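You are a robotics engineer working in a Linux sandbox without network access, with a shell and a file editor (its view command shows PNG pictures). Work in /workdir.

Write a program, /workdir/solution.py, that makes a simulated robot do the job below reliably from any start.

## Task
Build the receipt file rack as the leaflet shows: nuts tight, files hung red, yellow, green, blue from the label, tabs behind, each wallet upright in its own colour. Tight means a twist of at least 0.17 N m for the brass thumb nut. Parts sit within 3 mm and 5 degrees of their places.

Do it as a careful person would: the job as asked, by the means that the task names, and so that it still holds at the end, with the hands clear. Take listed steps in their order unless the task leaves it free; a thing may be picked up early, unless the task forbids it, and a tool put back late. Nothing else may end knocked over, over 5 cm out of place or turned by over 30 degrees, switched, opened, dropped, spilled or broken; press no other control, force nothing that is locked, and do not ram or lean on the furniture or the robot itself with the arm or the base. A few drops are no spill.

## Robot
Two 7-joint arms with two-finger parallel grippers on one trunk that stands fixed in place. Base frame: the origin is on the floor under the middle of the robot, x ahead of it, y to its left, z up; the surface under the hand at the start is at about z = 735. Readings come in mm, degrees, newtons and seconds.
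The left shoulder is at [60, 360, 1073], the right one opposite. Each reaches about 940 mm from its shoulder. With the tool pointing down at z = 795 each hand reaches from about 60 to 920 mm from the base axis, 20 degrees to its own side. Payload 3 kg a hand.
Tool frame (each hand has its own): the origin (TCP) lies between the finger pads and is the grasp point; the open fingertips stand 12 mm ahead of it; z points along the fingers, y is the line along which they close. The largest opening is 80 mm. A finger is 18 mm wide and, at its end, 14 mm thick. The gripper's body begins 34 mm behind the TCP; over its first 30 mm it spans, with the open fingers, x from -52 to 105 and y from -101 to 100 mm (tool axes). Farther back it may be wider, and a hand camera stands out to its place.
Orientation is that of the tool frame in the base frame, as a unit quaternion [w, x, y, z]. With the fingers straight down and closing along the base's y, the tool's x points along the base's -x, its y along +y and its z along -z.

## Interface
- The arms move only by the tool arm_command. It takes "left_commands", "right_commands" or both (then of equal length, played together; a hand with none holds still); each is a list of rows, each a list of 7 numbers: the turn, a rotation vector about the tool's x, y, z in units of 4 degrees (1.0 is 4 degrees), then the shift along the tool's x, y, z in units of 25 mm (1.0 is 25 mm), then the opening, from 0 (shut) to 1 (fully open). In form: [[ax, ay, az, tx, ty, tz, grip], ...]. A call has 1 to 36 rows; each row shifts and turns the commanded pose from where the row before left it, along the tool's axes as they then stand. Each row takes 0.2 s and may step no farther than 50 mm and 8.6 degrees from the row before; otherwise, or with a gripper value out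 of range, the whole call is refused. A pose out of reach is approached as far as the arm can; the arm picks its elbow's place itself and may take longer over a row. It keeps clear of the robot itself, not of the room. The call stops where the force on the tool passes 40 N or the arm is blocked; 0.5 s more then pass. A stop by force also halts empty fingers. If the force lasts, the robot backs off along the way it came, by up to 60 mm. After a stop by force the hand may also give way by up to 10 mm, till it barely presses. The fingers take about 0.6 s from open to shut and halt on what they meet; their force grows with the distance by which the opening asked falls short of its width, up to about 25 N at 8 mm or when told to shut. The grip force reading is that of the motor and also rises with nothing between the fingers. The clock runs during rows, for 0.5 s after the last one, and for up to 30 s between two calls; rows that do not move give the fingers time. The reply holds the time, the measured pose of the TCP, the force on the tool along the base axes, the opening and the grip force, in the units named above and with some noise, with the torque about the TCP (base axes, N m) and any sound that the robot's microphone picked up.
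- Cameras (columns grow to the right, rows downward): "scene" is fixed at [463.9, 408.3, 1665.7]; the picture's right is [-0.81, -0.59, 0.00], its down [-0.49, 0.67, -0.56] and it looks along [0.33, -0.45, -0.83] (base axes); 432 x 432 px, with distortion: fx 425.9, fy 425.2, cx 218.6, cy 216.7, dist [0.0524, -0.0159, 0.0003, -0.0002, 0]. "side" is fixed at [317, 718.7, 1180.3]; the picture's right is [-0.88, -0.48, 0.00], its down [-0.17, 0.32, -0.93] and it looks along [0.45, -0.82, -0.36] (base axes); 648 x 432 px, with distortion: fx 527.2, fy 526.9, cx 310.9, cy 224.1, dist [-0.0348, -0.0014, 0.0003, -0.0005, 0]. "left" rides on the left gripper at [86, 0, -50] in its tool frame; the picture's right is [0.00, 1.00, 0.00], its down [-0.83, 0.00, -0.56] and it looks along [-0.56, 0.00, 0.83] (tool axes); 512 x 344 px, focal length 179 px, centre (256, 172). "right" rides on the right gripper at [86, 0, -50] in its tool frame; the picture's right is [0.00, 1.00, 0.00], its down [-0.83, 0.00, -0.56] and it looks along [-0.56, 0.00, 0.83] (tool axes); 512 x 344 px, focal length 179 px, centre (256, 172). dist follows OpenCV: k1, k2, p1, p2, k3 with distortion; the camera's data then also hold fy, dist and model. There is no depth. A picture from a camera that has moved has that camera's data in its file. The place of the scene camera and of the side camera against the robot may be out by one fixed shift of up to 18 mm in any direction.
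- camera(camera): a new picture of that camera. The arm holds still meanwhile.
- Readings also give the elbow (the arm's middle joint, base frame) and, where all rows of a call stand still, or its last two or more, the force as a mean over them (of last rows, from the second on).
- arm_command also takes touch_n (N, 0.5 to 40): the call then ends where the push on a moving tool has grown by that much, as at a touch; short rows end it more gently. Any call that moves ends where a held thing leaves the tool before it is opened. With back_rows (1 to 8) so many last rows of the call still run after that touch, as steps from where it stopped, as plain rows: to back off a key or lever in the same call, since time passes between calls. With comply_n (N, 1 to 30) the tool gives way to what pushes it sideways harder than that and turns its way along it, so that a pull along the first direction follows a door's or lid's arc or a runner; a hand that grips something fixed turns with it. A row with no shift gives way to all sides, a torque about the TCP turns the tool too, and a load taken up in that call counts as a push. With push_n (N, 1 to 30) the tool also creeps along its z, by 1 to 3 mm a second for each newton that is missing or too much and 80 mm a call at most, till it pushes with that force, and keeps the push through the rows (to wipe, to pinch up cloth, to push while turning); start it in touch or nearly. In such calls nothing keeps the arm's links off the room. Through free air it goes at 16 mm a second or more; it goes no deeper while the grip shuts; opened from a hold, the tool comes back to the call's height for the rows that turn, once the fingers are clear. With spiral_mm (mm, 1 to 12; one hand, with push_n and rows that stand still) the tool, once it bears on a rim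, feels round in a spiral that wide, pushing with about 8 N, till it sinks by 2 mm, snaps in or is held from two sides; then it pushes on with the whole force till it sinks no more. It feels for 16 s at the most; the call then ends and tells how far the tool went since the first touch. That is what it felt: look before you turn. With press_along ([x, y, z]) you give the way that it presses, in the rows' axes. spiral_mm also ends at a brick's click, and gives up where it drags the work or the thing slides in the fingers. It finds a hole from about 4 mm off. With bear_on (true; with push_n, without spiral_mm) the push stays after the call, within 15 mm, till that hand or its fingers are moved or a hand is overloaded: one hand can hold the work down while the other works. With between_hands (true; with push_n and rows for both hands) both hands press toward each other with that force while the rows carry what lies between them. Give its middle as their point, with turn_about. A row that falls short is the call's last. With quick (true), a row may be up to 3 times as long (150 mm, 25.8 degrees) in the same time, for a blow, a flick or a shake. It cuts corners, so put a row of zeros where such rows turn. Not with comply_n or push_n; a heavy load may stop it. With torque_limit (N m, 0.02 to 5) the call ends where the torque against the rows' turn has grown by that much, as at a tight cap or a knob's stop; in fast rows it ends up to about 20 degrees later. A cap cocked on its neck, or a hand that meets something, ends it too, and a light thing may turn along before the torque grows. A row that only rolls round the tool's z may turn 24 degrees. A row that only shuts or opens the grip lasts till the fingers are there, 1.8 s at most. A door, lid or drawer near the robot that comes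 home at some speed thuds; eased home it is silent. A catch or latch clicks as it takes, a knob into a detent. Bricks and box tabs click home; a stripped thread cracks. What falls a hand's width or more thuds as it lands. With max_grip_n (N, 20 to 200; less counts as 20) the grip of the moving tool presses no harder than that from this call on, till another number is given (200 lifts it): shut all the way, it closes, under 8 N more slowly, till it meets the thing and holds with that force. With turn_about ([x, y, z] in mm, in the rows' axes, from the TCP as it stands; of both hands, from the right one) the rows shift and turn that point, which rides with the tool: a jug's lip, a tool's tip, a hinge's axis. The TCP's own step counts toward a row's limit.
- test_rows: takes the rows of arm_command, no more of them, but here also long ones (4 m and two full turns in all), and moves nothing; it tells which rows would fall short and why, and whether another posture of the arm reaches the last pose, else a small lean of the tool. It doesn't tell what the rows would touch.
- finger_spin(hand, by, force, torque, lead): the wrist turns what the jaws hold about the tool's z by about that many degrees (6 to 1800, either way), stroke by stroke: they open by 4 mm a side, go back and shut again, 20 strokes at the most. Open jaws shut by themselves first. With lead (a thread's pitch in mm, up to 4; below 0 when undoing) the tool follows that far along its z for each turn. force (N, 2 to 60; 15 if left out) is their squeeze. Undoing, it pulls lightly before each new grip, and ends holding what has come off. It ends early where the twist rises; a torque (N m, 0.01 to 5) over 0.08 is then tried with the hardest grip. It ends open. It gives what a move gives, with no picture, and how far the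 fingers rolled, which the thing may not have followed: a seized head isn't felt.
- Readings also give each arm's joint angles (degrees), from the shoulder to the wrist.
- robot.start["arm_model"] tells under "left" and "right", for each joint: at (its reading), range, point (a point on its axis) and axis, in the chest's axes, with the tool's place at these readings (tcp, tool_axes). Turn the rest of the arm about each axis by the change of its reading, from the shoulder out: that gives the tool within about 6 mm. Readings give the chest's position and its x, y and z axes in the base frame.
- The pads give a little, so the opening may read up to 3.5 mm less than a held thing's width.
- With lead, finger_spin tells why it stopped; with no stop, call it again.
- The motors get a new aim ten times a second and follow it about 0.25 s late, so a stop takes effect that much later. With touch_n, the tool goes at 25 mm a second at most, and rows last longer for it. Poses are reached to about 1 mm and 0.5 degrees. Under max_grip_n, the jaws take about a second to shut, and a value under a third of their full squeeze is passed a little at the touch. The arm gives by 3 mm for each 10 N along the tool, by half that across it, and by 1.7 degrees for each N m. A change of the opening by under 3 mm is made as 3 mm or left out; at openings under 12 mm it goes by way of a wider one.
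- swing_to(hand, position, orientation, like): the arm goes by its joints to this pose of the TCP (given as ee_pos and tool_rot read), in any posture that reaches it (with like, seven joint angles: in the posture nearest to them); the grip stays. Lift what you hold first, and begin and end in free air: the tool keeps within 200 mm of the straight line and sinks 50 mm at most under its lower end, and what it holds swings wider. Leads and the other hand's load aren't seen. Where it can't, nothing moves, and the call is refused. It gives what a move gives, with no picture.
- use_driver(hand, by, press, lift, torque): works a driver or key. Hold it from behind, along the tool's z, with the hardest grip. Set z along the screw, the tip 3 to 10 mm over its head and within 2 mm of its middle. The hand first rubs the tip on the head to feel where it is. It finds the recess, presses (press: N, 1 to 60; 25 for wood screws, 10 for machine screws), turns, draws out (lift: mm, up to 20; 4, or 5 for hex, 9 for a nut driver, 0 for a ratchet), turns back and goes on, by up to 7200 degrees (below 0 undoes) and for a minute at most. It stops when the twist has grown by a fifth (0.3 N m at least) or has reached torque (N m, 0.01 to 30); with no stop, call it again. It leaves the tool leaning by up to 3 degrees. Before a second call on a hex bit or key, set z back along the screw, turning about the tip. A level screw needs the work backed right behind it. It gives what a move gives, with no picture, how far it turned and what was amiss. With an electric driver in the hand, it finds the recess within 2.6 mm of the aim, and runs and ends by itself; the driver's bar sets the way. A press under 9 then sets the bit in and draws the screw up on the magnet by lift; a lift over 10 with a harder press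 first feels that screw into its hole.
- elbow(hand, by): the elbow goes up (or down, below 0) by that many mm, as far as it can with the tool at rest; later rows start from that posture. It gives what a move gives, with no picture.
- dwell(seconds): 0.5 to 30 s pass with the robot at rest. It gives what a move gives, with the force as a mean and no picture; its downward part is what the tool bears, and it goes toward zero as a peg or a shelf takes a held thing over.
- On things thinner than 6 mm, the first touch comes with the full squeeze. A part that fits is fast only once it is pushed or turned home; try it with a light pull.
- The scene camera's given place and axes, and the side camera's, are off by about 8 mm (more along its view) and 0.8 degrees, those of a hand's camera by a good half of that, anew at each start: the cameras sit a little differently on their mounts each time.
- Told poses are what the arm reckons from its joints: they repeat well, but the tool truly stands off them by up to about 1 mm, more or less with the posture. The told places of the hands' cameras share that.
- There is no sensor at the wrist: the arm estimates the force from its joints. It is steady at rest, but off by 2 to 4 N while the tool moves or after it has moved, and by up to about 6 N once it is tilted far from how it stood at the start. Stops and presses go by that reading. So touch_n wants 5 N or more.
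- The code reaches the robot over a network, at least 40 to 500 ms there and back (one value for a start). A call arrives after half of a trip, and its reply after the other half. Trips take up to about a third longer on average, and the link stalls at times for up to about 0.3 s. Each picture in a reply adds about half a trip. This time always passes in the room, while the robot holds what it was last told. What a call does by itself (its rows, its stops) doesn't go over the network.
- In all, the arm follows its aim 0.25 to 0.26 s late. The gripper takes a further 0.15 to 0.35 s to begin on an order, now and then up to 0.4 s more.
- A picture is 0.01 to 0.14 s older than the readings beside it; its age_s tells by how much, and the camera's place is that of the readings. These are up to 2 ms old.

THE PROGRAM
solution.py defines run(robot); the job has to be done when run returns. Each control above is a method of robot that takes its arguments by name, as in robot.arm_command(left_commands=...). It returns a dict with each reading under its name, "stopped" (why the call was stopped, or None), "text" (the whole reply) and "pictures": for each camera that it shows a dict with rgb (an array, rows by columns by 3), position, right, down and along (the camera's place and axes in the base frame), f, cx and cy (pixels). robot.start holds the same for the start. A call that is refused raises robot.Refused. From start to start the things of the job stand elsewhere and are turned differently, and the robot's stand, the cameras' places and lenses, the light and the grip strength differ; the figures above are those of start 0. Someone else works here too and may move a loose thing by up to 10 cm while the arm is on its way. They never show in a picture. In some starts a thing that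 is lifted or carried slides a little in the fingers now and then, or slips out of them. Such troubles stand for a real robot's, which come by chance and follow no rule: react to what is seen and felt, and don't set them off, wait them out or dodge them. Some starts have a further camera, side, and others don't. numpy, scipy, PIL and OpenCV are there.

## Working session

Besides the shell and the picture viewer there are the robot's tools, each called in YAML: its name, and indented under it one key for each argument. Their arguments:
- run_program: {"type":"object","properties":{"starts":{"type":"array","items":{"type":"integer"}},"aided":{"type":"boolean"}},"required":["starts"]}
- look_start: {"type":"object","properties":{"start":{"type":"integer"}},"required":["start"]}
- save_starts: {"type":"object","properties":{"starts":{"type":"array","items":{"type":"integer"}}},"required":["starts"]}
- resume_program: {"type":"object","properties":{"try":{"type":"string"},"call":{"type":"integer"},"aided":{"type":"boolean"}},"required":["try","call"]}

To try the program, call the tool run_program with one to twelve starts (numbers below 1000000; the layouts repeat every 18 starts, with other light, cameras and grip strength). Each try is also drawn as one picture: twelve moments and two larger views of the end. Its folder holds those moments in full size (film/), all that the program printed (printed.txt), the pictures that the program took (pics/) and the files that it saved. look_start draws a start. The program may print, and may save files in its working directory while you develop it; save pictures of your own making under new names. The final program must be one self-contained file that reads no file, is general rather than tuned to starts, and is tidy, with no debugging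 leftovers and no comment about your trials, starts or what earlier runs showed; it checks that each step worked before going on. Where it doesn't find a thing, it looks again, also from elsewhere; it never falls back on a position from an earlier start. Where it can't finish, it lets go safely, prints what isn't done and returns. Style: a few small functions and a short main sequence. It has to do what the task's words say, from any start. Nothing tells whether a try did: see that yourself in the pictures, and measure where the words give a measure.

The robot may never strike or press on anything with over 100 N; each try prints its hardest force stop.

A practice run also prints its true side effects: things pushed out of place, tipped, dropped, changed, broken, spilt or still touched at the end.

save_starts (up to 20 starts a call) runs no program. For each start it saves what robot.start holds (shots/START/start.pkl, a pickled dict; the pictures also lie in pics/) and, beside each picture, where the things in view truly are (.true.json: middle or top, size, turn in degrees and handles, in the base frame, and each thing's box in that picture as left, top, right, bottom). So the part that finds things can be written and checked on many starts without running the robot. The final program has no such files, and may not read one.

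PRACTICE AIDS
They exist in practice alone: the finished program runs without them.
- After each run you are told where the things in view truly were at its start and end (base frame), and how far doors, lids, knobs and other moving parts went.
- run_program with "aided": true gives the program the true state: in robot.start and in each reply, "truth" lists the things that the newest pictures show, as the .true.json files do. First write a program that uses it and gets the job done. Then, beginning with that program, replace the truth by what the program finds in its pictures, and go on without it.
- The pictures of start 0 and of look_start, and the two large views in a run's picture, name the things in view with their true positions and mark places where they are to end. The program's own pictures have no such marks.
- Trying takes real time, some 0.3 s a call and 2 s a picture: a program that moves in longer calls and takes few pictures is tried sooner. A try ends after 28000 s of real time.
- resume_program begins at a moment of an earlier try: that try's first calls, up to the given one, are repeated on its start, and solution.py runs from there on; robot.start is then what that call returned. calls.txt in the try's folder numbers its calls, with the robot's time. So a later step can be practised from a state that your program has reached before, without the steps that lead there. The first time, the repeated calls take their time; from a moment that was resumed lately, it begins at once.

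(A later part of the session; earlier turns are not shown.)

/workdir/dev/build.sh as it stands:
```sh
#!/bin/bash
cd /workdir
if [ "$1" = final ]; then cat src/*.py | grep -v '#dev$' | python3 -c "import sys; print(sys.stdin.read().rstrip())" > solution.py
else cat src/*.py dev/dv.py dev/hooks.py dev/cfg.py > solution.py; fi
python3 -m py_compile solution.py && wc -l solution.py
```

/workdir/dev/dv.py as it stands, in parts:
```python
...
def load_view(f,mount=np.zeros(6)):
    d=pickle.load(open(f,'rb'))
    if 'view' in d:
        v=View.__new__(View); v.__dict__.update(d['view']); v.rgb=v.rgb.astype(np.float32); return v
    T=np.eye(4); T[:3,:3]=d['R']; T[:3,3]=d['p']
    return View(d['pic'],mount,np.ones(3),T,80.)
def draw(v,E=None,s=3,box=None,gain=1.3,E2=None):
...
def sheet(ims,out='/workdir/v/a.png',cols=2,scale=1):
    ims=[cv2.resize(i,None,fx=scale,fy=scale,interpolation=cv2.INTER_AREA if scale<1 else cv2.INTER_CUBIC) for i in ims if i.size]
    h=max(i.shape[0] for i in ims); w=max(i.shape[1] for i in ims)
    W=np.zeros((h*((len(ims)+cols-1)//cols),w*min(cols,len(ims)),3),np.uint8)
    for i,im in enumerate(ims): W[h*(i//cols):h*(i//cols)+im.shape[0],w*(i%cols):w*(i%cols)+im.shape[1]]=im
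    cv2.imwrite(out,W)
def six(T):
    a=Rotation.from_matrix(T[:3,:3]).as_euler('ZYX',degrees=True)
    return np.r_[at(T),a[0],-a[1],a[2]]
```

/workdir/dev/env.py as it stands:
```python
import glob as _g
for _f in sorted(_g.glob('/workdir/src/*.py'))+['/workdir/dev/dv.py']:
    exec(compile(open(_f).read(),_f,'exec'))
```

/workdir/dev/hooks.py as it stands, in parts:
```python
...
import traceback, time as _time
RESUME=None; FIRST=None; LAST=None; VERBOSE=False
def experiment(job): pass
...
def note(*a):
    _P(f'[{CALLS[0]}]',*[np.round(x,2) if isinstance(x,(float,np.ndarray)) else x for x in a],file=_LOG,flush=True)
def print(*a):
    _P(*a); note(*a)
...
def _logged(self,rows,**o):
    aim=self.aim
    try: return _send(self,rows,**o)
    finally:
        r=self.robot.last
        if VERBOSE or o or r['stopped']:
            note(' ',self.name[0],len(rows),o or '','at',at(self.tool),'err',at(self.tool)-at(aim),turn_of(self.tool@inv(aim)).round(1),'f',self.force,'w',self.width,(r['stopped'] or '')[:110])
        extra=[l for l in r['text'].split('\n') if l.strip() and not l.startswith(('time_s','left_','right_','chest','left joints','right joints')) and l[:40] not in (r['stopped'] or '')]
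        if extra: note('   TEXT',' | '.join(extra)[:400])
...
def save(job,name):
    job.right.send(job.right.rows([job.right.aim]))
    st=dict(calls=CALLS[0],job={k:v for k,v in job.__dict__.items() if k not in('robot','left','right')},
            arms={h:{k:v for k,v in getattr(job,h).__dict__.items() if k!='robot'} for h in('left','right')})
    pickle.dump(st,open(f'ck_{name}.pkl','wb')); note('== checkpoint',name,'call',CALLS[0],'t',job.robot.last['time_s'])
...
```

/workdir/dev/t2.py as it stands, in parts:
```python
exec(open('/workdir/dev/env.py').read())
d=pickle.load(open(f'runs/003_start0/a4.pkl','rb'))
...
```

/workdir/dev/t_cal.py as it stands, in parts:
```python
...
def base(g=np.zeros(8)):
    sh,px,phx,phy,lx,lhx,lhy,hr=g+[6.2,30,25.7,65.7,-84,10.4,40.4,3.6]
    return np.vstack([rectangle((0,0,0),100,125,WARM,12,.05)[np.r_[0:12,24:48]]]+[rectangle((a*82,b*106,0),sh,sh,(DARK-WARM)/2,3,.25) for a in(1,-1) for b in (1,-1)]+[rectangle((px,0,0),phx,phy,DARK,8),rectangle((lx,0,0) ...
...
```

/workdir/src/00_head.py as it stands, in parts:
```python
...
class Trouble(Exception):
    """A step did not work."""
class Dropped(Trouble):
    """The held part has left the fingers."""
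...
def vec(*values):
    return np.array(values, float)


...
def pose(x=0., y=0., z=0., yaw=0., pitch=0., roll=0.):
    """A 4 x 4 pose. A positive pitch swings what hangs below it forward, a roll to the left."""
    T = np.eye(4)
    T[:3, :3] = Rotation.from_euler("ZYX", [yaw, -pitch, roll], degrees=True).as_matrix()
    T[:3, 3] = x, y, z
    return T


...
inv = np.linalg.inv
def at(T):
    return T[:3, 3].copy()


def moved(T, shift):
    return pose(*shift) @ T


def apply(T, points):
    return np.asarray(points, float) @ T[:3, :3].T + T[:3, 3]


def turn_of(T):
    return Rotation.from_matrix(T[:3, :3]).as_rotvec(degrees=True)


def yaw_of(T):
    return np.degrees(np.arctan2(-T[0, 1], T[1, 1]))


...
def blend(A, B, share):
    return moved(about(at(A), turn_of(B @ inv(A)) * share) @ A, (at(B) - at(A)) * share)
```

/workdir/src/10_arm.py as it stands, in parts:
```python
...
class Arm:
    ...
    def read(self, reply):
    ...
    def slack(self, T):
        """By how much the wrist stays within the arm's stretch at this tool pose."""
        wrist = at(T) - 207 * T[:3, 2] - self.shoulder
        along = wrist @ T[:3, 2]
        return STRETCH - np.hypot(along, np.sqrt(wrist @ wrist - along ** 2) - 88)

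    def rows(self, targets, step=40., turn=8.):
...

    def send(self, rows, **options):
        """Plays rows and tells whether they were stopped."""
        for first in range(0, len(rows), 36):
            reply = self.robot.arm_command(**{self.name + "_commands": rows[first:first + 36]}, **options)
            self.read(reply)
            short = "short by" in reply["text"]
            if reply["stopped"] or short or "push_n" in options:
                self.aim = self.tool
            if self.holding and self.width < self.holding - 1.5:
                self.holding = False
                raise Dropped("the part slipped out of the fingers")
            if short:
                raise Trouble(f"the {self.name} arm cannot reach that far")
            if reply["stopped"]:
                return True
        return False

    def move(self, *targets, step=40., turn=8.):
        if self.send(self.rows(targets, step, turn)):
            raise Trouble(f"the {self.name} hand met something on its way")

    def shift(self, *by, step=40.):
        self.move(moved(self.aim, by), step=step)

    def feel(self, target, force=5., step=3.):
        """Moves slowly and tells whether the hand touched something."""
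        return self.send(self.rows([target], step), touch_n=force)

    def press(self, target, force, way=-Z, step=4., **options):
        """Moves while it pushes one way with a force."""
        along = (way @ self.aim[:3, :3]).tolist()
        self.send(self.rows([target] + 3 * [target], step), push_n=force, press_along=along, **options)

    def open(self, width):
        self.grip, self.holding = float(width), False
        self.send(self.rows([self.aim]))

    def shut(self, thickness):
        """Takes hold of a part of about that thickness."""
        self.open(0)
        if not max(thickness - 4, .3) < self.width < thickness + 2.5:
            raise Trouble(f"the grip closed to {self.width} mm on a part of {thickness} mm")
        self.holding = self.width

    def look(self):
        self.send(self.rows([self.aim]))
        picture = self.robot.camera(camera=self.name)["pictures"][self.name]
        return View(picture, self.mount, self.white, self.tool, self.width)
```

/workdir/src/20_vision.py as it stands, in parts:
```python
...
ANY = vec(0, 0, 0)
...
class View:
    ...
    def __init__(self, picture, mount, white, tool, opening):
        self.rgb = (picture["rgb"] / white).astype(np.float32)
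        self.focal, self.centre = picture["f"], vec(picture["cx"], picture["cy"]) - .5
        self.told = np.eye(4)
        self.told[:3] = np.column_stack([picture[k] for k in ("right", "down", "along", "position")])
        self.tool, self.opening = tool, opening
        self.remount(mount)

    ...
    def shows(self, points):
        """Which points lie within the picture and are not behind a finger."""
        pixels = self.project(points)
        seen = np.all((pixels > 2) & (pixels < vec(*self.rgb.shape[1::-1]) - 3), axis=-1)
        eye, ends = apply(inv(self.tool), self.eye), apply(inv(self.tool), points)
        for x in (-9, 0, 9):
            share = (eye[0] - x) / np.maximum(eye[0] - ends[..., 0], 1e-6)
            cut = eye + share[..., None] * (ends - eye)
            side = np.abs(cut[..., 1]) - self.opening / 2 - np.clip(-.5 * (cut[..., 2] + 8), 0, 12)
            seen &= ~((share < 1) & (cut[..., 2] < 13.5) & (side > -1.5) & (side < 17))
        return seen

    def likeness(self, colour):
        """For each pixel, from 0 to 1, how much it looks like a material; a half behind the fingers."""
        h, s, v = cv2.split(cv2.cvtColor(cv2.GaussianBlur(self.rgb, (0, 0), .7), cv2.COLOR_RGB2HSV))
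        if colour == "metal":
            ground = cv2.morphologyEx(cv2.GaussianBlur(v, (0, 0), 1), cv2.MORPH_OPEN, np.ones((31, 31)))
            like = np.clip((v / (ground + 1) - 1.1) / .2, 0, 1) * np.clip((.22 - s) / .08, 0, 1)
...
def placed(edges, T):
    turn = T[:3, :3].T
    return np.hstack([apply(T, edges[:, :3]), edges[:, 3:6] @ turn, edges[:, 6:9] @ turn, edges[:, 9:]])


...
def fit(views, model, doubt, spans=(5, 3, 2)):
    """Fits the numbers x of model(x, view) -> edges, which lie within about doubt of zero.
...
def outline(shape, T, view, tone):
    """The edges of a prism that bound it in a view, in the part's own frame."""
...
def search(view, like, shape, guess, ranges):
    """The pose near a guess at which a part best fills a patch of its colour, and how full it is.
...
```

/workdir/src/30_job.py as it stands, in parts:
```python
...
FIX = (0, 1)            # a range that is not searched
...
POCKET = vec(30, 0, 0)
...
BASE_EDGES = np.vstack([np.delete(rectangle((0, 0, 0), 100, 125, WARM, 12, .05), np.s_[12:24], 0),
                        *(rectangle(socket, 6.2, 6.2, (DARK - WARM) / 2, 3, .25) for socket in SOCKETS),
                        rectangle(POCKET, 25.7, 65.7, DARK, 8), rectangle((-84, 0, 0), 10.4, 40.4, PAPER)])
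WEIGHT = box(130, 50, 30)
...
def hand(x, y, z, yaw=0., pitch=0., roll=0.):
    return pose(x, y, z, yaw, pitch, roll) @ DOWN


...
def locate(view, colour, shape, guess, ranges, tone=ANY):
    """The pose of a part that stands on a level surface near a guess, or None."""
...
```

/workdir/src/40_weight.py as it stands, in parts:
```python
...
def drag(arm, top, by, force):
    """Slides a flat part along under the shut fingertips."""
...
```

resume_program:
  try: "008_start14"
  call: 44
  aided: true

```text
start 14: the program ran to its end; ended at 108 s after 45 calls; force stops 0; side effects: none; picture: runs/009_start14/film.png
truly, at the start (base frame, mm): granite weight middle [673.0, -292.0, 759.0], turned 99.0 degrees; square post middle [720.0, -168.0, 826.0], turned -90.0 degrees; square post middle [775.0, -168.0, 826.0], turned -90.0 degrees; square post middle [830.0, -168.0, 826.0], turned -90.0 degrees; square post middle [885.0, -168.0, 826.0], turned -90.0 degrees; file rail middle [610.0, 14.0, 755.0], turned -90.0 degrees; file rail middle [657.0, 14.0, 755.0], turned -90.0 degrees; red receipt file middle [795.0, 287.0, 817.0], turned 0.0 degrees; red paper wallet middle [810.0, -283.0, 812.0], turned 0.0 degrees; yellow receipt file middle [795.0, 419.0, 817.0], turned 0.0 degrees; yellow paper wallet middle [810.0, -387.0, 812.0], turned 0.0 degrees; green receipt file middle [795.0, 221.0, 817.0], turned 0.0 degrees; green paper wallet middle [810.0, -231.0, 812.0], turned 0.0 degrees; blue receipt file middle [795.0, 353.0, 817.0], turned 0.0 degrees; blue paper wallet middle [810.0, -335.0, 812.0], turned 0.0 degrees; brass thumb nut middle [630.0, 379.0, 751.0], turned -90.0 degrees
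truly, at the end (base frame, mm): granite weight middle [637.0, -294.0, 759.0], turned 90.0 degrees; square post middle [720.0, -168.0, 826.0], turned -90.0 degrees; square post middle [775.0, -168.0, 826.0], turned -90.0 degrees; square post middle [830.0, -168.0, 826.0], turned -90.0 degrees; square post middle [885.0, -168.0, 826.0], turned -90.0 degrees; file rail middle [610.0, 14.0, 755.0], turned -90.0 degrees; file rail middle [646.0, 14.0, 755.0], turned -93.0 degrees; red receipt file middle [795.0, 287.0, 817.0], turned 0.0 degrees; red paper wallet middle [810.0, -283.0, 812.0], turned 0.0 degrees; yellow receipt file middle [795.0, 419.0, 817.0], turned 0.0 degrees; yellow paper wallet middle [810.0, -387.0, 812.0], turned 0.0 degrees; green receipt file middle [795.0, 221.0, 817.0], turned 0.0 degrees; green paper wallet middle [810.0, -231.0, 812.0], turned 0.0 degrees; blue receipt file middle [795.0, 353.0, 817.0], turned 0.0 degrees; blue paper wallet middle [810.0, -335.0, 812.0], turned 0.0 degrees; brass thumb nut middle [630.0, 379.0, 751.0], turned -90.0 degrees
```

```bash
cd /workdir; ls runs | tail -1; cat runs/009*/log.txt | cut -c1-330; tail -3 runs/009*/calls.txt
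```

```text
009_start14
[48]   l 7 {'touch_n': 5.0} at [824.4  13.5 772.3] err [-0.04 -0.74  0.92] [-0.1  0.1 -0.1] f [0.  1.  1.6] w 80.1 
[49]   l 15 {'touch_n': 12} at [783.9  13.9 772.5] err [ 4.46 -0.34  1.12] [-0.2 -0.4 -0.2] f [ 1.3 -0.1  3.3] w 80.1 stopped in row 15 (left hand): the force on the tool changed by as much as was asked; the commanded pose now l
[53] base 53 [772.9   13.83 766.25  -0.17  -0.     0.  ] 1.0
[55] == checkpoint pulled call 55 t 67.2
[57] locate granite 57 [ 674.71 -292.12  774.    -81.2    -0.      0.  ] 0.9345544 0.97
[60] locate granite 60 [ 674.33 -291.3   774.    -80.9    -0.      0.  ] 0.9816531 0.94
[63]   r 4 {'touch_n': 5.0} at [ 675.4 -290.3  787.9] err [1.07 1.   4.9 ] [ 0.2 -0.1  0.4] f [-1.2  0.8  0.3] w 0.0 stopped in row 4 (right hand): the force on the tool changed by as much as was asked; the commanded pose now l
[64]   r 4 {'push_n': 8, 'press_along': [0.25984758645190664, -0.0031803693751845125, 0.9656444050817857]} at [ 675.4 -290.3  787.9] err [0. 0. 0.] [-0.  0. -0.] f [-4.1  0.4  8.4] w 0.0 
[65]   r 10 {'push_n': 8, 'press_along': [0.25984758645190664, -0.0031803693751845125, 0.9656444050817857]} at [ 653.2 -291.4  788.2] err [ 2.8 -1.1  0.3] [ 0.  -0.3 -0. ] f [ 4.5 -0.4  8.8] w 0.0 
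[69] locate granite 69 [ 657.13 -294.22  774.    -90.05   -0.      0.  ] 0.9970342 0.87
[72]   r 4 {'touch_n': 5.0} at [ 654.7 -293.4  788.2] err [-2.43  0.82  5.2 ] [ 0.1  0.4 -0.1] f [1.  1.5 0.9] w 0.0 stopped in row 3 (right hand): the force on the tool changed by as much as was asked; the commanded pose now l
[73]   r 4 {'push_n': 18, 'press_along': [0.25191687620913933, -0.0022375636750833596, 0.9677462894735529]} at [ 654.8 -293.3  788. ] err [ 0.1  0.1 -0.2] [-0.  -0.2 -0. ] f [-6.   0.1 19.1] w 0.0 
[74]   r 10 {'push_n': 18, 'press_along': [0.2557531824999725, -0.00224041602586971, 0.9667395151627798]} at [ 635.4 -293.4  787.9] err [ 5.6 -0.1 -0.1] [-0.  -0.9 -0. ] f [ 9.9  0.3 18.5] w 0.0 
[79] locate granite 79 [ 637.67 -293.74  774.    -90.36   -0.      0.  ] 0.993266 0.94
[82]   r 4 {'touch_n': 5.0} at [651.4  14.3 770.3] err [-5.6  0.3  3.3] [ 0.1  1.  -0.1] f [-0.7 -0.4 -1. ] w 0.0 stopped in row 3 (right hand): the force on the tool changed by as much as was asked; the commanded pose now l
[83]   r 4 {'push_n': 6, 'press_along': [0.24206367046811234, -0.0022279168977006503, 0.9702578089486331]} at [651.7  14.4 770.3] err [0.3 0.1 0. ] [ 0.1 -0.2  0. ] f [-0.2 -0.3  7.3] w 0.0 
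[84]   r 7 {'push_n': 6, 'press_along': [0.24614861247992637, -0.004218341179354543, 0.9692229187198895]} at [637.   14.1 770.1] err [ 0.3 -0.3 -0.2] [ 0.   0.  -0.1] f [1.6 1.8 7.1] w 0.0 
[89] == checkpoint end call 89 t 108.4
87 107.5 s arm_command
88 107.6 s camera
89 108.4 s arm_command
```

```bash
cd /workdir; python3 - <<'E'
p='/workdir/src/10_arm.py'; s=open(p).read()
a=s.index('    def send('); b=s.index('    def open(')
s=s[:a]+'''    def send(self, rows, **options):
        """Plays rows and tells whether they were stopped."""
        for first in range(0, len(rows), 36):
            reply = self.robot.arm_command(**{self.name + "_commands": rows[first:first + 36]}, **options)
            self.read(reply)
            short = "short by" in reply["text"]
            if reply["stopped"] or short:
                self.aim = self.tool
            if self.holding and self.width < self.holding - 1.5:
                self.holding = False
                raise Dropped("the part slipped out of the fingers")
            if short:
                raise Trouble(f"the {self.name} arm cannot reach that far")
            if reply["stopped"]:
                return True
        return False

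    def glide(self, *targets, step=40., turn=8.):
        """Commands a path, whether or not the hand is in touch with something."""
        if self.send(self.rows(targets, step, turn)):
            raise Trouble(f"the {self.name} hand met something on its way")

    def move(self, *targets, step=40., turn=8., within=2.):
        """Goes along a path that ends in free air, and makes up for what the hand is off at the end."""
        self.glide(*targets, step=step, turn=turn)
        error = inv(self.aim) @ self.tool
        if max(np.linalg.norm(at(error)), 2.5 * np.linalg.norm(turn_of(error))) > within:
            self.aim = self.tool
            self.glide(targets[-1])

    def feel(self, target, force=5., step=3.):
        """Moves slowly and tells whether the hand touched something."""
        start = self.aim
        touched = self.send(self.rows([target], step), touch_n=force)
        if touched:
            way = at(target) - at(start)
            self.aim = blend(start, target, (at(self.tool) - at(start)) @ way / (way @ way))
        return touched

    def press(self, target, force, way=-Z, step=4., **options):
        """Moves while it pushes one way with a force."""
        along = (way @ self.aim[:3, :3]).tolist()
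        self.send(self.rows(4 * [target], step), push_n=force, press_along=along, **options)
        self.aim = moved(self.aim, way * ((at(self.tool) - at(self.aim)) @ way))

'''+s[b:]
open(p,'w').write(s)
p='/workdir/dev/hooks.py'; s=open(p).read()
s=s.replace("note(' ',self.name[0],len(rows),o or '',","note(' ',self.name[0],len(rows),' '.join(f'{k}={v}' for k,v in o.items() if k!='press_along'),").replace("(r['stopped'] or '')[:110]","(r['stopped'] or '').replace('the force on the tool changed by as much as was asked','TOUCH').replace('stopped in ','')[:STOPLEN]").replace("VERBOSE=False","VERBOSE=False; STOPLEN=60")
open(p,'w').write(s)
E
cat > dev/cfg.py <<'E'
RESUME='009_start14/ck_pulled'; FIRST='-'; STOPLEN=300
def fw(A,g,r):
    return locate(A.look(),"granite",WEIGHT,g,r)
def experiment(job):
    global VERBOSE
    A=job.right
    W=pose(674,-291,774,99)
    drag(A,at(W),(-62,0,0),9)
    A.open(80)
    W=moved(W,(-60,0,0))
    A.move(hand(W[0,3]-70,W[1,3],930))
    W=fw(A,W,[(40,4),(40,4),FIX,(30,6),FIX])
    if abs(yaw_of(W)-20)>90: W=W@pose(yaw=180)
    G=hand(-8,0,-3,0,22)
    A.move(moved(W@G,(0,0,150)),moved(W@G,(0,0,70)))
    W=fw(A,W,[(10,2),(10,2),FIX,(8,2),FIX])
    A.move(moved(W@G,(0,0,20)))
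    VERBOSE=True
    A.feel(W@G)
    A.shut(50)
    A.look()
    A.move(moved(A.aim,(0,0,50)))
    A.look()
    load=inv(G)
    corner=vec(-65,25,-30)
    def put(x,y,z,tip):
        return job.base@pose(*POCKET+(-25.7+x,-65.7+y,z),0,8)@pose(0,0,0,90,tip)@pose(*-corner)@inv(load)
    T=put(3,4,6,3)
    note('slack',A.slack(T))
    A.move(moved(T,(600-T[0,3],-60,30)),moved(T,(600-T[0,3],40,30)),moved(T,(-80,40,25)),moved(T,(0,0,15)),T,step=25)
    A.look()
    save(job,'hover')
    A.feel(put(3,4,-4,3))
    A.glide(put(3,-1,-4,3),step=2)
    A.look()
    A.glide(put(3,-0.5,-4,0),step=2,turn=1)
    A.glide(put(0.5,-0.5,-4,0),put(1,-0.5,-7,0),step=2)
    A.look()
    A.open(70)
    A.look()
    A.move(moved(A.aim,(-5,0,30)),job.base@hand(-50,-30,110,0,10))
    A.look()
E
dev/build.sh dev
```

```text
643 solution.py
```

resume_program:
  try: "009_start14"
  call: 11
  aided: true

```text
start 14: the program ran to its end; ended at 31 s after 12 calls; force stops 2, the hardest at 40 N; side effects: fr wallet red is still touched; picture: runs/010_start14/film.png
truly, at the start (base frame, mm): granite weight middle [673.0, -292.0, 759.0], turned 99.0 degrees; square post middle [720.0, -168.0, 826.0], turned -90.0 degrees; square post middle [775.0, -168.0, 826.0], turned -90.0 degrees; square post middle [830.0, -168.0, 826.0], turned -90.0 degrees; square post middle [885.0, -168.0, 826.0], turned -90.0 degrees; file rail middle [610.0, 14.0, 755.0], turned -90.0 degrees; file rail middle [657.0, 14.0, 755.0], turned -90.0 degrees; red receipt file middle [795.0, 287.0, 817.0], turned 0.0 degrees; red paper wallet middle [810.0, -283.0, 812.0], turned 0.0 degrees; yellow receipt file middle [795.0, 419.0, 817.0], turned 0.0 degrees; yellow paper wallet middle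 [810.0, -387.0, 812.0], turned 0.0 degrees; green receipt file middle [795.0, 221.0, 817.0], turned 0.0 degrees; green paper wallet middle [810.0, -231.0, 812.0], turned 0.0 degrees; blue receipt file middle [795.0, 353.0, 817.0], turned 0.0 degrees; blue paper wallet middle [810.0, -335.0, 812.0], turned 0.0 degrees; brass thumb nut middle [630.0, 379.0, 751.0], turned -90.0 degrees
truly, at the end (base frame, mm): granite weight middle [649.0, -292.0, 759.0], turned 99.0 degrees; square post middle [720.0, -168.0, 826.0], turned -90.0 degrees; square post middle [775.0, -168.0, 826.0], turned -90.0 degrees; square post middle [830.0, -168.0, 826.0], turned -90.0 degrees; square post middle [885.0, -168.0, 826.0], turned -90.0 degrees; file rail middle [610.0, 14.0, 755.0], turned -90.0 degrees; file rail middle [657.0, 14.0, 755.0], turned -90.0 degrees; red receipt file middle [795.0, 287.0, 817.0], turned 0.0 degrees; red paper wallet middle [811.0, -283.0, 812.0], turned 0.0 degrees; yellow receipt file middle [795.0, 419.0, 817.0], turned 0.0 degrees; yellow paper wallet middle [810.0, -387.0, 812.0], turned 0.0 degrees; green receipt file middle [795.0, 221.0, 817.0], turned 0.0 degrees; green paper wallet middle [810.0, -231.0, 812.0], turned 0.0 degrees; blue receipt file middle [795.0, 353.0, 817.0], turned 0.0 degrees; blue paper wallet middle [810.0, -335.0, 812.0], turned 0.0 degrees; brass thumb nut middle [630.0, 379.0, 751.0], turned -90.0 degrees
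FAILED Trouble('the right hand met something on its way')
```

```bash
cd /workdir; ls runs | tail -1; cat runs/010*/log.txt | cut -c1-430; head -3 runs/009*/calls.txt;  head -3 runs/010*/calls.txt
```

```text
010_start14
[58]   r 4 touch_n=5.0 at [ 673.8 -291.5  788. ] err [-0.2 -0.5  5. ] [-0.1  0.2 -0.1] f [-1.5  1.6 -0.5] w 0.0 row 4 (right hand): TOUCH; the commanded pose now lies on the row's line, as far along as the tool got
[59]   r 4 push_n=9 at [ 673.9 -291.5  787.9] err [-0.1 -0.5 -0.1] [-0.1  0.1 -0.1] f [-5.4  0.6  9.7] w 0.0 
[60]   r 19 push_n=9 at [ 634.4 -292.   788.3] err [22.4 -1.   0.4] [ 0.   0.1 -0.2] f [-0.1  1.8  0.3] w 0.0 row 13 (right hand): the force on the tool passed its limit at 40 N (the readings are from after the stop); the commanded pose is now the measured one
[60]    TEXT stops so far: 1, the hardest at 40 N
[61]    TEXT stops so far: 1, the hardest at 40 N
[62]    TEXT stops so far: 1, the hardest at 40 N
[63]    TEXT stops so far: 1, the hardest at 40 N
[64]    TEXT stops so far: 1, the hardest at 40 N
[65] locate granite 65 [ 650.13 -291.56  774.     98.54   -0.      0.  ] 0.96508306 0.96
[66]   r 15  at [ 650.8 -299.2  843.6] err [-0.52  0.27  2.6 ] [ 0.1 -0.2  0.3] f [-3.  -0.3  2.6] w 80.1 row 15 (right hand): the force on the tool passed its limit at 40 N (the readings are from after the stop); the commanded pose is now the measured one
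[66]    TEXT stops so far: 2, the hardest at 40 N
[66] Traceback (most recent call last):
  File "solution.py", line 598, in run
    experiment(job)
    ~~~~~~~~~~^^^^^
  File "solution.py", line 616, in experiment
    A.move(moved(W@G,(0,0,150)),moved(W@G,(0,0,70)))
    ~~~~~~^^^^^^^^^^^^^^^^^^^^^^^^^^^^^^^^^^^^^^^^^^
  File "solution.py", line 141, in move
    self.glide(*targets, step=step, turn=turn)
    ~~~~~~~~~~^^^^^^^^^^^^^^^^^^^^^^^^^^^^^^^^
  File "solution.py", line 137, in glide
    raise Trouble(f"the {self.name} hand met something on its way")
<run_path>.Trouble: the right hand met something on its way

[66] FAILED Trouble('the right hand met something on its way')
[67]    TEXT stops so far: 2, the hardest at 40 N
[67] == checkpoint end call 67 t 31.4
1 1.2 s arm_command
2 2.9 s arm_command
3 3.7 s arm_command
1 1.2 s arm_command
2 2.9 s arm_command
3 3.7 s arm_command
```

View /workdir/runs/010_start14/film.png

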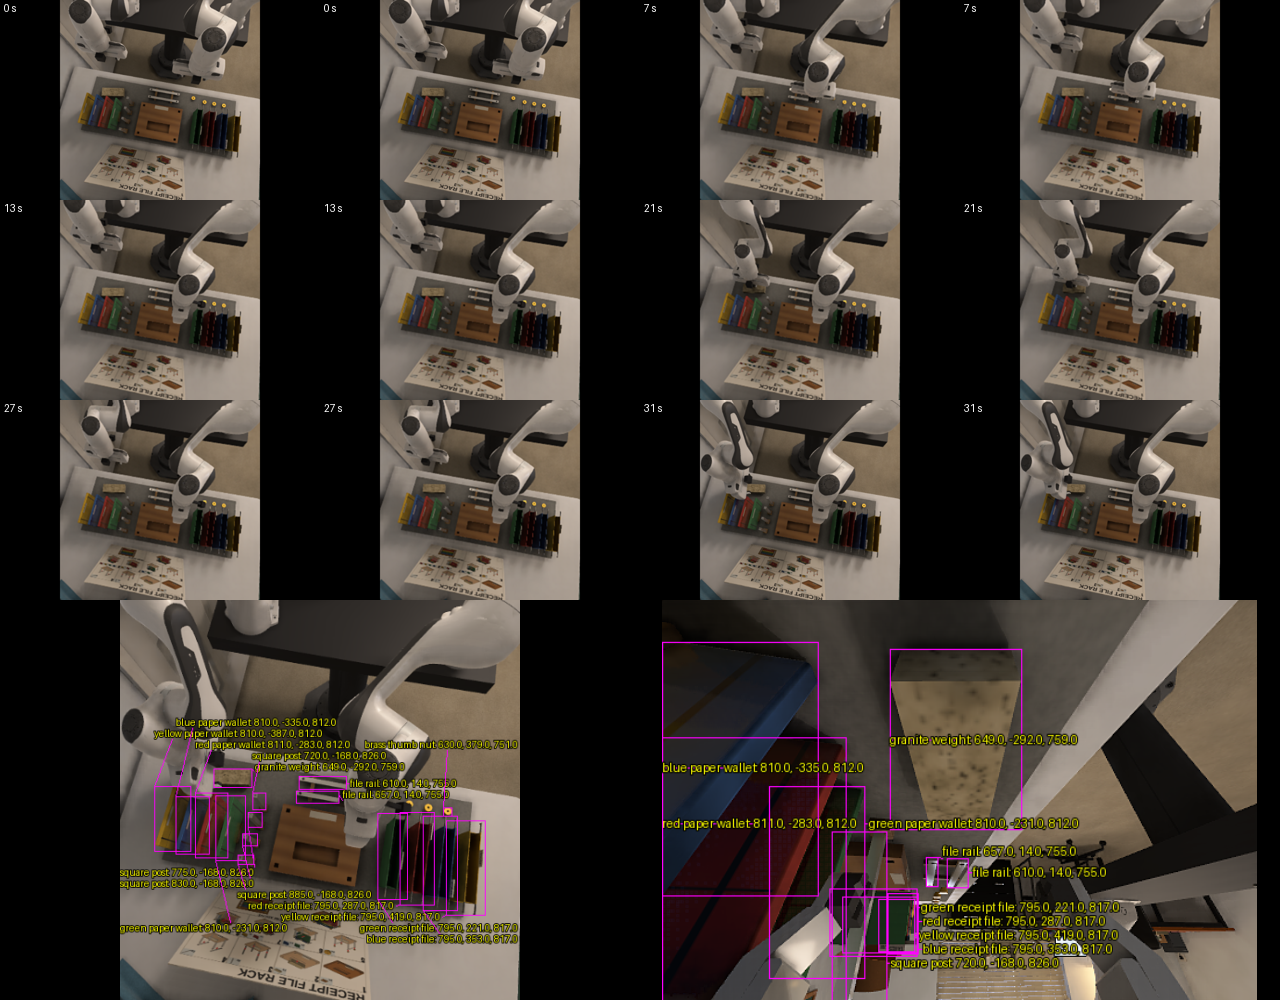

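```bash
cd /workdir; sed -i 's/drag(A,at(W),(-62,0,0),9)/drag(A,at(W),(-64,0,0),18)/; s/; STOPLEN=300//' dev/cfg.py; sed -i "s/'left joints','right joints'/'left joints','right joints','stops so far'/" dev/hooks.py
sed -i 's/    if abs(yaw_of(W)-20)>90: W=W@pose(yaw=180)/    assert W[0,3]<622\n    if abs(yaw_of(W)-20)>90: W=W@pose(yaw=180)/' dev/cfg.py
cat > dev/log.sh <<'E'
#!/bin/bash
cd /workdir; d=$(ls -d runs/* | tail -1); echo $d $(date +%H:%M); cut -c1-${2:-220} $d/log.txt | tail -${1:-60}
E
chmod +x dev/log.sh; dev/build.sh dev
```

```text
644 solution.py
```

resume_program:
  try: "009_start14"
  call: 55
  aided: true

```text
start 14: the program ran to its end; ended at 117 s after 41 calls; force stops 0; side effects: none; picture: runs/011_start14/film.png
truly, at the start (base frame, mm): granite weight middle [673.0, -292.0, 759.0], turned 99.0 degrees; square post middle [720.0, -168.0, 826.0], turned -90.0 degrees; square post middle [775.0, -168.0, 826.0], turned -90.0 degrees; square post middle [830.0, -168.0, 826.0], turned -90.0 degrees; square post middle [885.0, -168.0, 826.0], turned -90.0 degrees; file rail middle [610.0, 14.0, 755.0], turned -90.0 degrees; file rail middle [657.0, 14.0, 755.0], turned -90.0 degrees; red receipt file middle [795.0, 287.0, 817.0], turned 0.0 degrees; red paper wallet middle [810.0, -283.0, 812.0], turned 0.0 degrees; yellow receipt file middle [795.0, 419.0, 817.0], turned 0.0 degrees; yellow paper wallet middle [810.0, -387.0, 812.0], turned 0.0 degrees; green receipt file middle [795.0, 221.0, 817.0], turned 0.0 degrees; green paper wallet middle [810.0, -231.0, 812.0], turned 0.0 degrees; blue receipt file middle [795.0, 353.0, 817.0], turned 0.0 degrees; blue paper wallet middle [810.0, -335.0, 812.0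], turned 0.0 degrees; brass thumb nut middle [630.0, 379.0, 751.0], turned -90.0 degrees
truly, at the end (base frame, mm): granite weight middle [801.0, 14.0, 773.0], turned 90.0 degrees; square post middle [720.0, -168.0, 826.0], turned -90.0 degrees; square post middle [775.0, -168.0, 826.0], turned -90.0 degrees; square post middle [830.0, -168.0, 826.0], turned -90.0 degrees; square post middle [885.0, -168.0, 826.0], turned -90.0 degrees; file rail middle [610.0, 14.0, 755.0], turned -90.0 degrees; file rail middle [657.0, 14.0, 755.0], turned -90.0 degrees; red receipt file middle [795.0, 287.0, 817.0], turned 0.0 degrees; red paper wallet middle [810.0, -283.0, 812.0], turned 0.0 degrees; yellow receipt file middle [795.0, 419.0, 817.0], turned 0.0 degrees; yellow paper wallet middle [810.0, -387.0, 812.0], turned 0.0 degrees; green receipt file middle [795.0, 221.0, 817.0], turned 0.0 degrees; green paper wallet middle [810.0, -231.0, 812.0], turned 0.0 degrees; blue receipt file middle [795.0, 353.0, 817.0], turned 0.0 degrees; blue paper wallet middle [810.0, -335.0, 812.0], turned 0.0 degrees; brass thumb nut middle [630.0, 379.0, 751.0], turned -90.0 degrees
```

```bash
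cd /workdir; dev/log.sh
```

```text
runs/011_start14 20:57
[58]   r 4 touch_n=5.0 at [ 675.  -289.9  788.1] err [1.  1.1 5.1] [ 0.1 -0.1  0.2] f [-0.4  1.3  0.4] w 0.0 row 4 (right hand): TOUCH; the commanded pose now lies on th
[59]   r 4 push_n=18 at [ 675.1 -289.9  788. ] err [ 1.1  1.1 -0.1] [ 0.1 -0.3  0.4] f [-7.5  1.9 18.3] w 0.0 
[60]   r 19 push_n=18 at [ 615.2 -290.6  788. ] err [5.2 0.4 0. ] [ 0.1 -1.   0.2] f [ 6.6 -2.1 17.5] w 0.0 
[66] locate granite 66 [ 613.67 -292.12  774.     99.09   -0.      0.  ] 0.994999 0.93
[69] locate granite 69 [ 613.22 -292.    774.     99.92   -0.      0.  ] 0.89853925 0.82
[71]   r 7 touch_n=5.0 at [ 616.1 -301.2  771.7] err [ 1.51 -1.32  0.7 ] [-0.4 -0.   0.2] f [0.3 0.  1. ] w 79.6 
[72]   r 1  at [ 616.1 -301.1  771.6] err [ 1.51 -1.22  0.6 ] [-0.4 -0.   0.3] f [-0.7 -1.2  1.4] w 49.9 
[73]   r 1  at [ 616.  -301.   771.6] err [ 1.41 -1.12  0.6 ] [-0.5 -0.1  0.3] f [ 0.2 -0.5  0.3] w 49.9 
[75]   r 2  at [ 615.9 -300.5  821.1] err [ 1.31 -0.62  0.1 ] [-0.1 -0.2  0.1] f [-1.3  0.3 -5.8] w 49.9 
[76]   r 1  at [ 615.9 -300.5  821.1] err [ 1.31 -0.62  0.1 ] [-0.1 -0.2  0.1] f [-1.3  0.3 -5.8] w 49.9 
[77] slack 28.41
[78]   r 24  at [802.2   7.  805. ] err [ 1.43 -0.56 -0.38] [-0.2 -0.3  0.3] f [ 0.4 -0.4 -6.3] w 49.9 
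[79]   r 1  at [801.3   7.4 804.9] err [ 0.53 -0.16 -0.48] [-0.2 -0.3  0.3] f [ 0.5 -0.6 -6.6] w 49.9 
[81]   r 1  at [801.3   7.3 804.9] err [ 0.53 -0.26 -0.48] [-0.2 -0.3  0.3] f [ 0.4 -0.7 -6.8] w 49.9 
[81] == checkpoint hover call 81 t 103.1
[82]   r 4 touch_n=5.0 at [801.7   8.1 795.1] err [ 0.93  0.54 -0.28] [-0.1 -0.2  0.3] f [ 0.5 -0.2 -5.8] w 49.9 
[83]   r 3  at [801.8   2.5 795.3] err [ 1.05 -0.06 -0.08] [-0.  -0.2  0.3] f [-0.4  0.4 -6. ] w 49.9 
[84]   r 1  at [801.9   2.5 795.3] err [ 1.15 -0.06 -0.08] [-0.1 -0.3  0.2] f [-0.5  1.2 -5.4] w 49.9 
[86]   r 3  at [802.    4.2 792.6] err [ 0.83 -0.35  0.14] [-0.3 -0.2  0.3] f [ 0.1 -0.4 -6.6] w 49.9 
[87]   r 4  at [799.7   4.7 789.6] err [0.53 0.14 0.14] [-0.3 -0.1  0.3] f [-0.4 -0.7 -6.5] w 49.9 
[88]   r 1  at [799.8   4.7 789.6] err [0.63 0.14 0.14] [-0.3 -0.1  0.3] f [-0.8 -0.7 -6.4] w 49.9 
[90]   r 1  at [800.4   4.7 789.9] err [1.23 0.14 0.44] [-0.3 -0.1  0.3] f [-0.1  0.4 -1.7] w 69.9 
[91]   r 1  at [800.2   4.7 789.6] err [1.03 0.14 0.14] [-0.3 -0.1  0.3] f [-0.2  0.4 -1.6] w 69.9 
[93]   r 13  at [723.8 -15.8 876. ] err [ 0.99  0.22 -0.25] [ 0.  -0.3 -0.1] f [ 0.   0.1 -0.8] w 69.9 
[94]   r 1  at [723.4 -15.5 876.2] err [ 0.59  0.52 -0.05] [-0.1 -0.3  0.3] f [-0.2  0.9 -0.5] w 69.9 
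[96]   r 1  at [723.4 -15.5 876.1] err [ 0.59  0.52 -0.15] [-0.1 -0.3  0.3] f [-0.2  0.9 -0.6] w 69.9 
[96] == checkpoint end call 96 t 116.6
```

```bash
cd /workdir; cat > dev/pics.py <<'E'
import sys
exec(open('/workdir/dev/env.py').read())
run=sorted(glob.glob('/workdir/runs/'+sys.argv[1]+'*'))[-1]
ims=[]
for n in sys.argv[2:]:
    im=draw(load_view(f'{run}/v{n}.pkl'),s=1,gain=1.4); cv2.putText(im,n,(4,16),0,.5,(0,255,255)); ims.append(im)
sheet(ims,cols=2 if len(ims) in(2,4) else 3,scale=1 if len(ims)>4 else 1.3 if len(ims)>1 else 2)
E
python3 dev/pics.py 011 74 80 85 89 92 95
```

```text
(no output)
```

View /workdir/v/a.png

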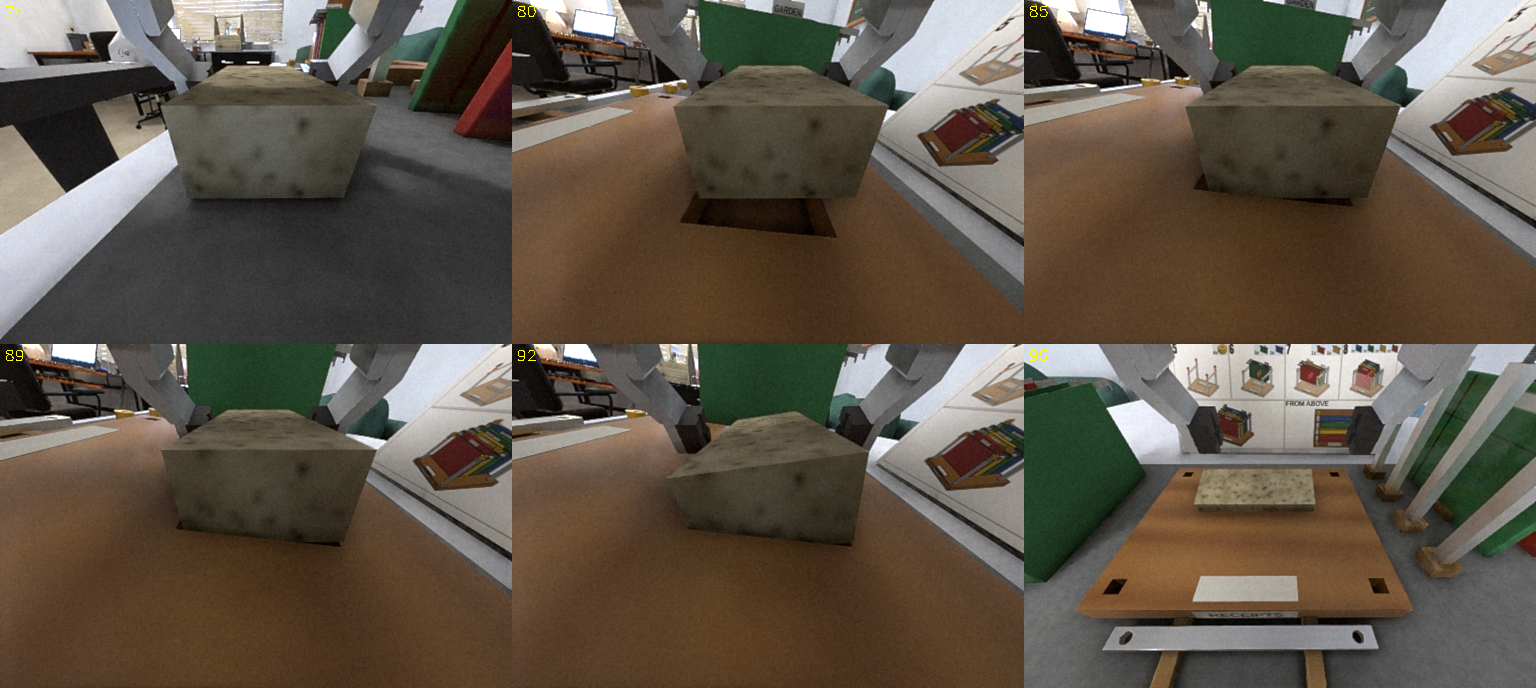

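```bash
cd /workdir; python3 - <<'E'
p='/workdir/src/20_vision.py'; s=open(p).read()
s=s.replace("self.tool, self.opening = tool, opening\n","self.tool, self.opening, self.blocks = tool, opening, []\n")
s=s.replace('''Which points lie within the picture and are not behind a finger.''','''Which points lie within the picture and are not behind a finger or a known part.''')
s=s.replace('''(side > -1.5) & (side < 17))
        return seen''','''(side > -1.5) & (side < 17))
        for shape, T in self.blocks:
            eye, ends = apply(inv(T), self.eye), apply(inv(T), points)
            low, high = ((bound - eye) / (ends - eye + 1e-9)
                         for bound in (shape.min((0, 1)) - 1.5, shape.max((0, 1)) + 1.5))
            enter, leave = np.minimum(low, high).max(-1), np.maximum(low, high).min(-1)
            seen &= (enter > leave) | (enter > 1) | (leave < 0)
        return seen''')
open(p,'w').write(s)
E
sed -i "s/v.rgb=v.rgb.astype(np.float32); return v/v.rgb=v.rgb.astype(np.float32); v.blocks=[]; return v/" dev/dv.py
cat >> dev/dv.py <<'E'
def note(*a): print(*[np.round(x,2) if isinstance(x,(float,np.floating,np.ndarray)) else x for x in a])
def V(run,n): return load_view(sorted(glob.glob(f'/workdir/runs/{run}*'))[-1]+f'/v{n}.pkl')
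def CK(run,n): return pickle.load(open(sorted(glob.glob(f'/workdir/runs/{run}*'))[-1]+f'/ck_{n}.pkl','rb'))
E
sed -i 's/isinstance(x,(float,np.ndarray))/isinstance(x,(float,np.floating,np.ndarray))/' dev/hooks.py
cat > dev/t.py <<'E'
exec(open('/workdir/dev/env.py').read())
B=CK('011','hover')['job']['base']; print(six(B))
ims=[]
for n in (80,89,92):
    v=V('011',n)
    G=hand(-8,0,-3,0,22)
    for err in (np.eye(4),pose(5,0,-4,0,5)):
        T0=v.tool@inv(G)@err
        like=v.likeness('granite')
        T,full=search(v,like,WEIGHT,T0,[(10,2),FIX,(10,2),FIX,(12,2)])
        E=outline(WEIGHT,T,v,ANY)
        x,q=fit([v],lambda x,_:placed(E,T@pose(*x)),(3,1,3,.5,3,1),(8,5,3,2))
        T2=T@pose(*x)
        note(n,six(G@inv(v.tool)@T),full,six(G@inv(v.tool)@T2),q)
    v.blocks=[(WEIGHT,T2)]
    x,q=fit([v],lambda x,_:placed(BASE_EDGES,B@pose(*x)),(3,3,1,1),(8,5,3,2))
    note('base',x,q, six(inv(B@pose(*x))@T2))
    ims+= [draw(v,placed(BASE_EDGES,B@pose(*x)),1),cv2.cvtColor((like*255).astype(np.uint8)[::-1,::-1],cv2.COLOR_GRAY2BGR)]
    v.blocks=[]; ims.append(draw(v,placed(E,T2),1))
sheet(ims[:6],cols=3)
E
python3 dev/t.py
```

```text
[772.9   13.83 766.25  -0.17  -0.     0.  ]
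80 [ 1.  0.  1.  0. -0.  0.] 0.92 [ 0.95 -0.87  0.64 -0.1   0.06  0.18] 0.76
80 [ 1.65 -0.    0.65  0.    0.5   0.  ] 0.92 [ 0.95 -0.87  0.64 -0.1   0.06  0.18] 0.76
base [-1.21 -0.23  0.3  -0.38] 0.97 [29.84  2.85 42.51 91.04  2.83 -8.08]
89 [ 2.96  0.    0.47 -0.   -1.   -0.  ] 0.88 [ 0.86 -0.46  0.    0.09  0.61 -0.14] 0.75
89 [ 4.67 -0.    0.48 -0.   -1.   -0.  ] 0.9 [ 4.15  0.73  0.18 -0.7   0.31 -0.76] 0.6
base [-1.13 -0.82  0.4  -0.44] 0.9 [26.79  4.13 25.94 90.1   0.14 -8.89]
92 [ 6. -0. -4. -0. -1. -0.] 0.9 [ 6.63 -1.02 -3.75 -0.25  0.35 -2.03] 0.43
92 [ 6.72 -0.   -4.11 -0.   -1.   -0.  ] 0.92 [ 6.61 -0.98 -3.76 -0.26  0.35 -2.08] 0.41
base [-0.91 -0.87  0.34 -0.37] 0.86 [ 29.2    6.62  22.33  90.47   0.12 -10.21]
```

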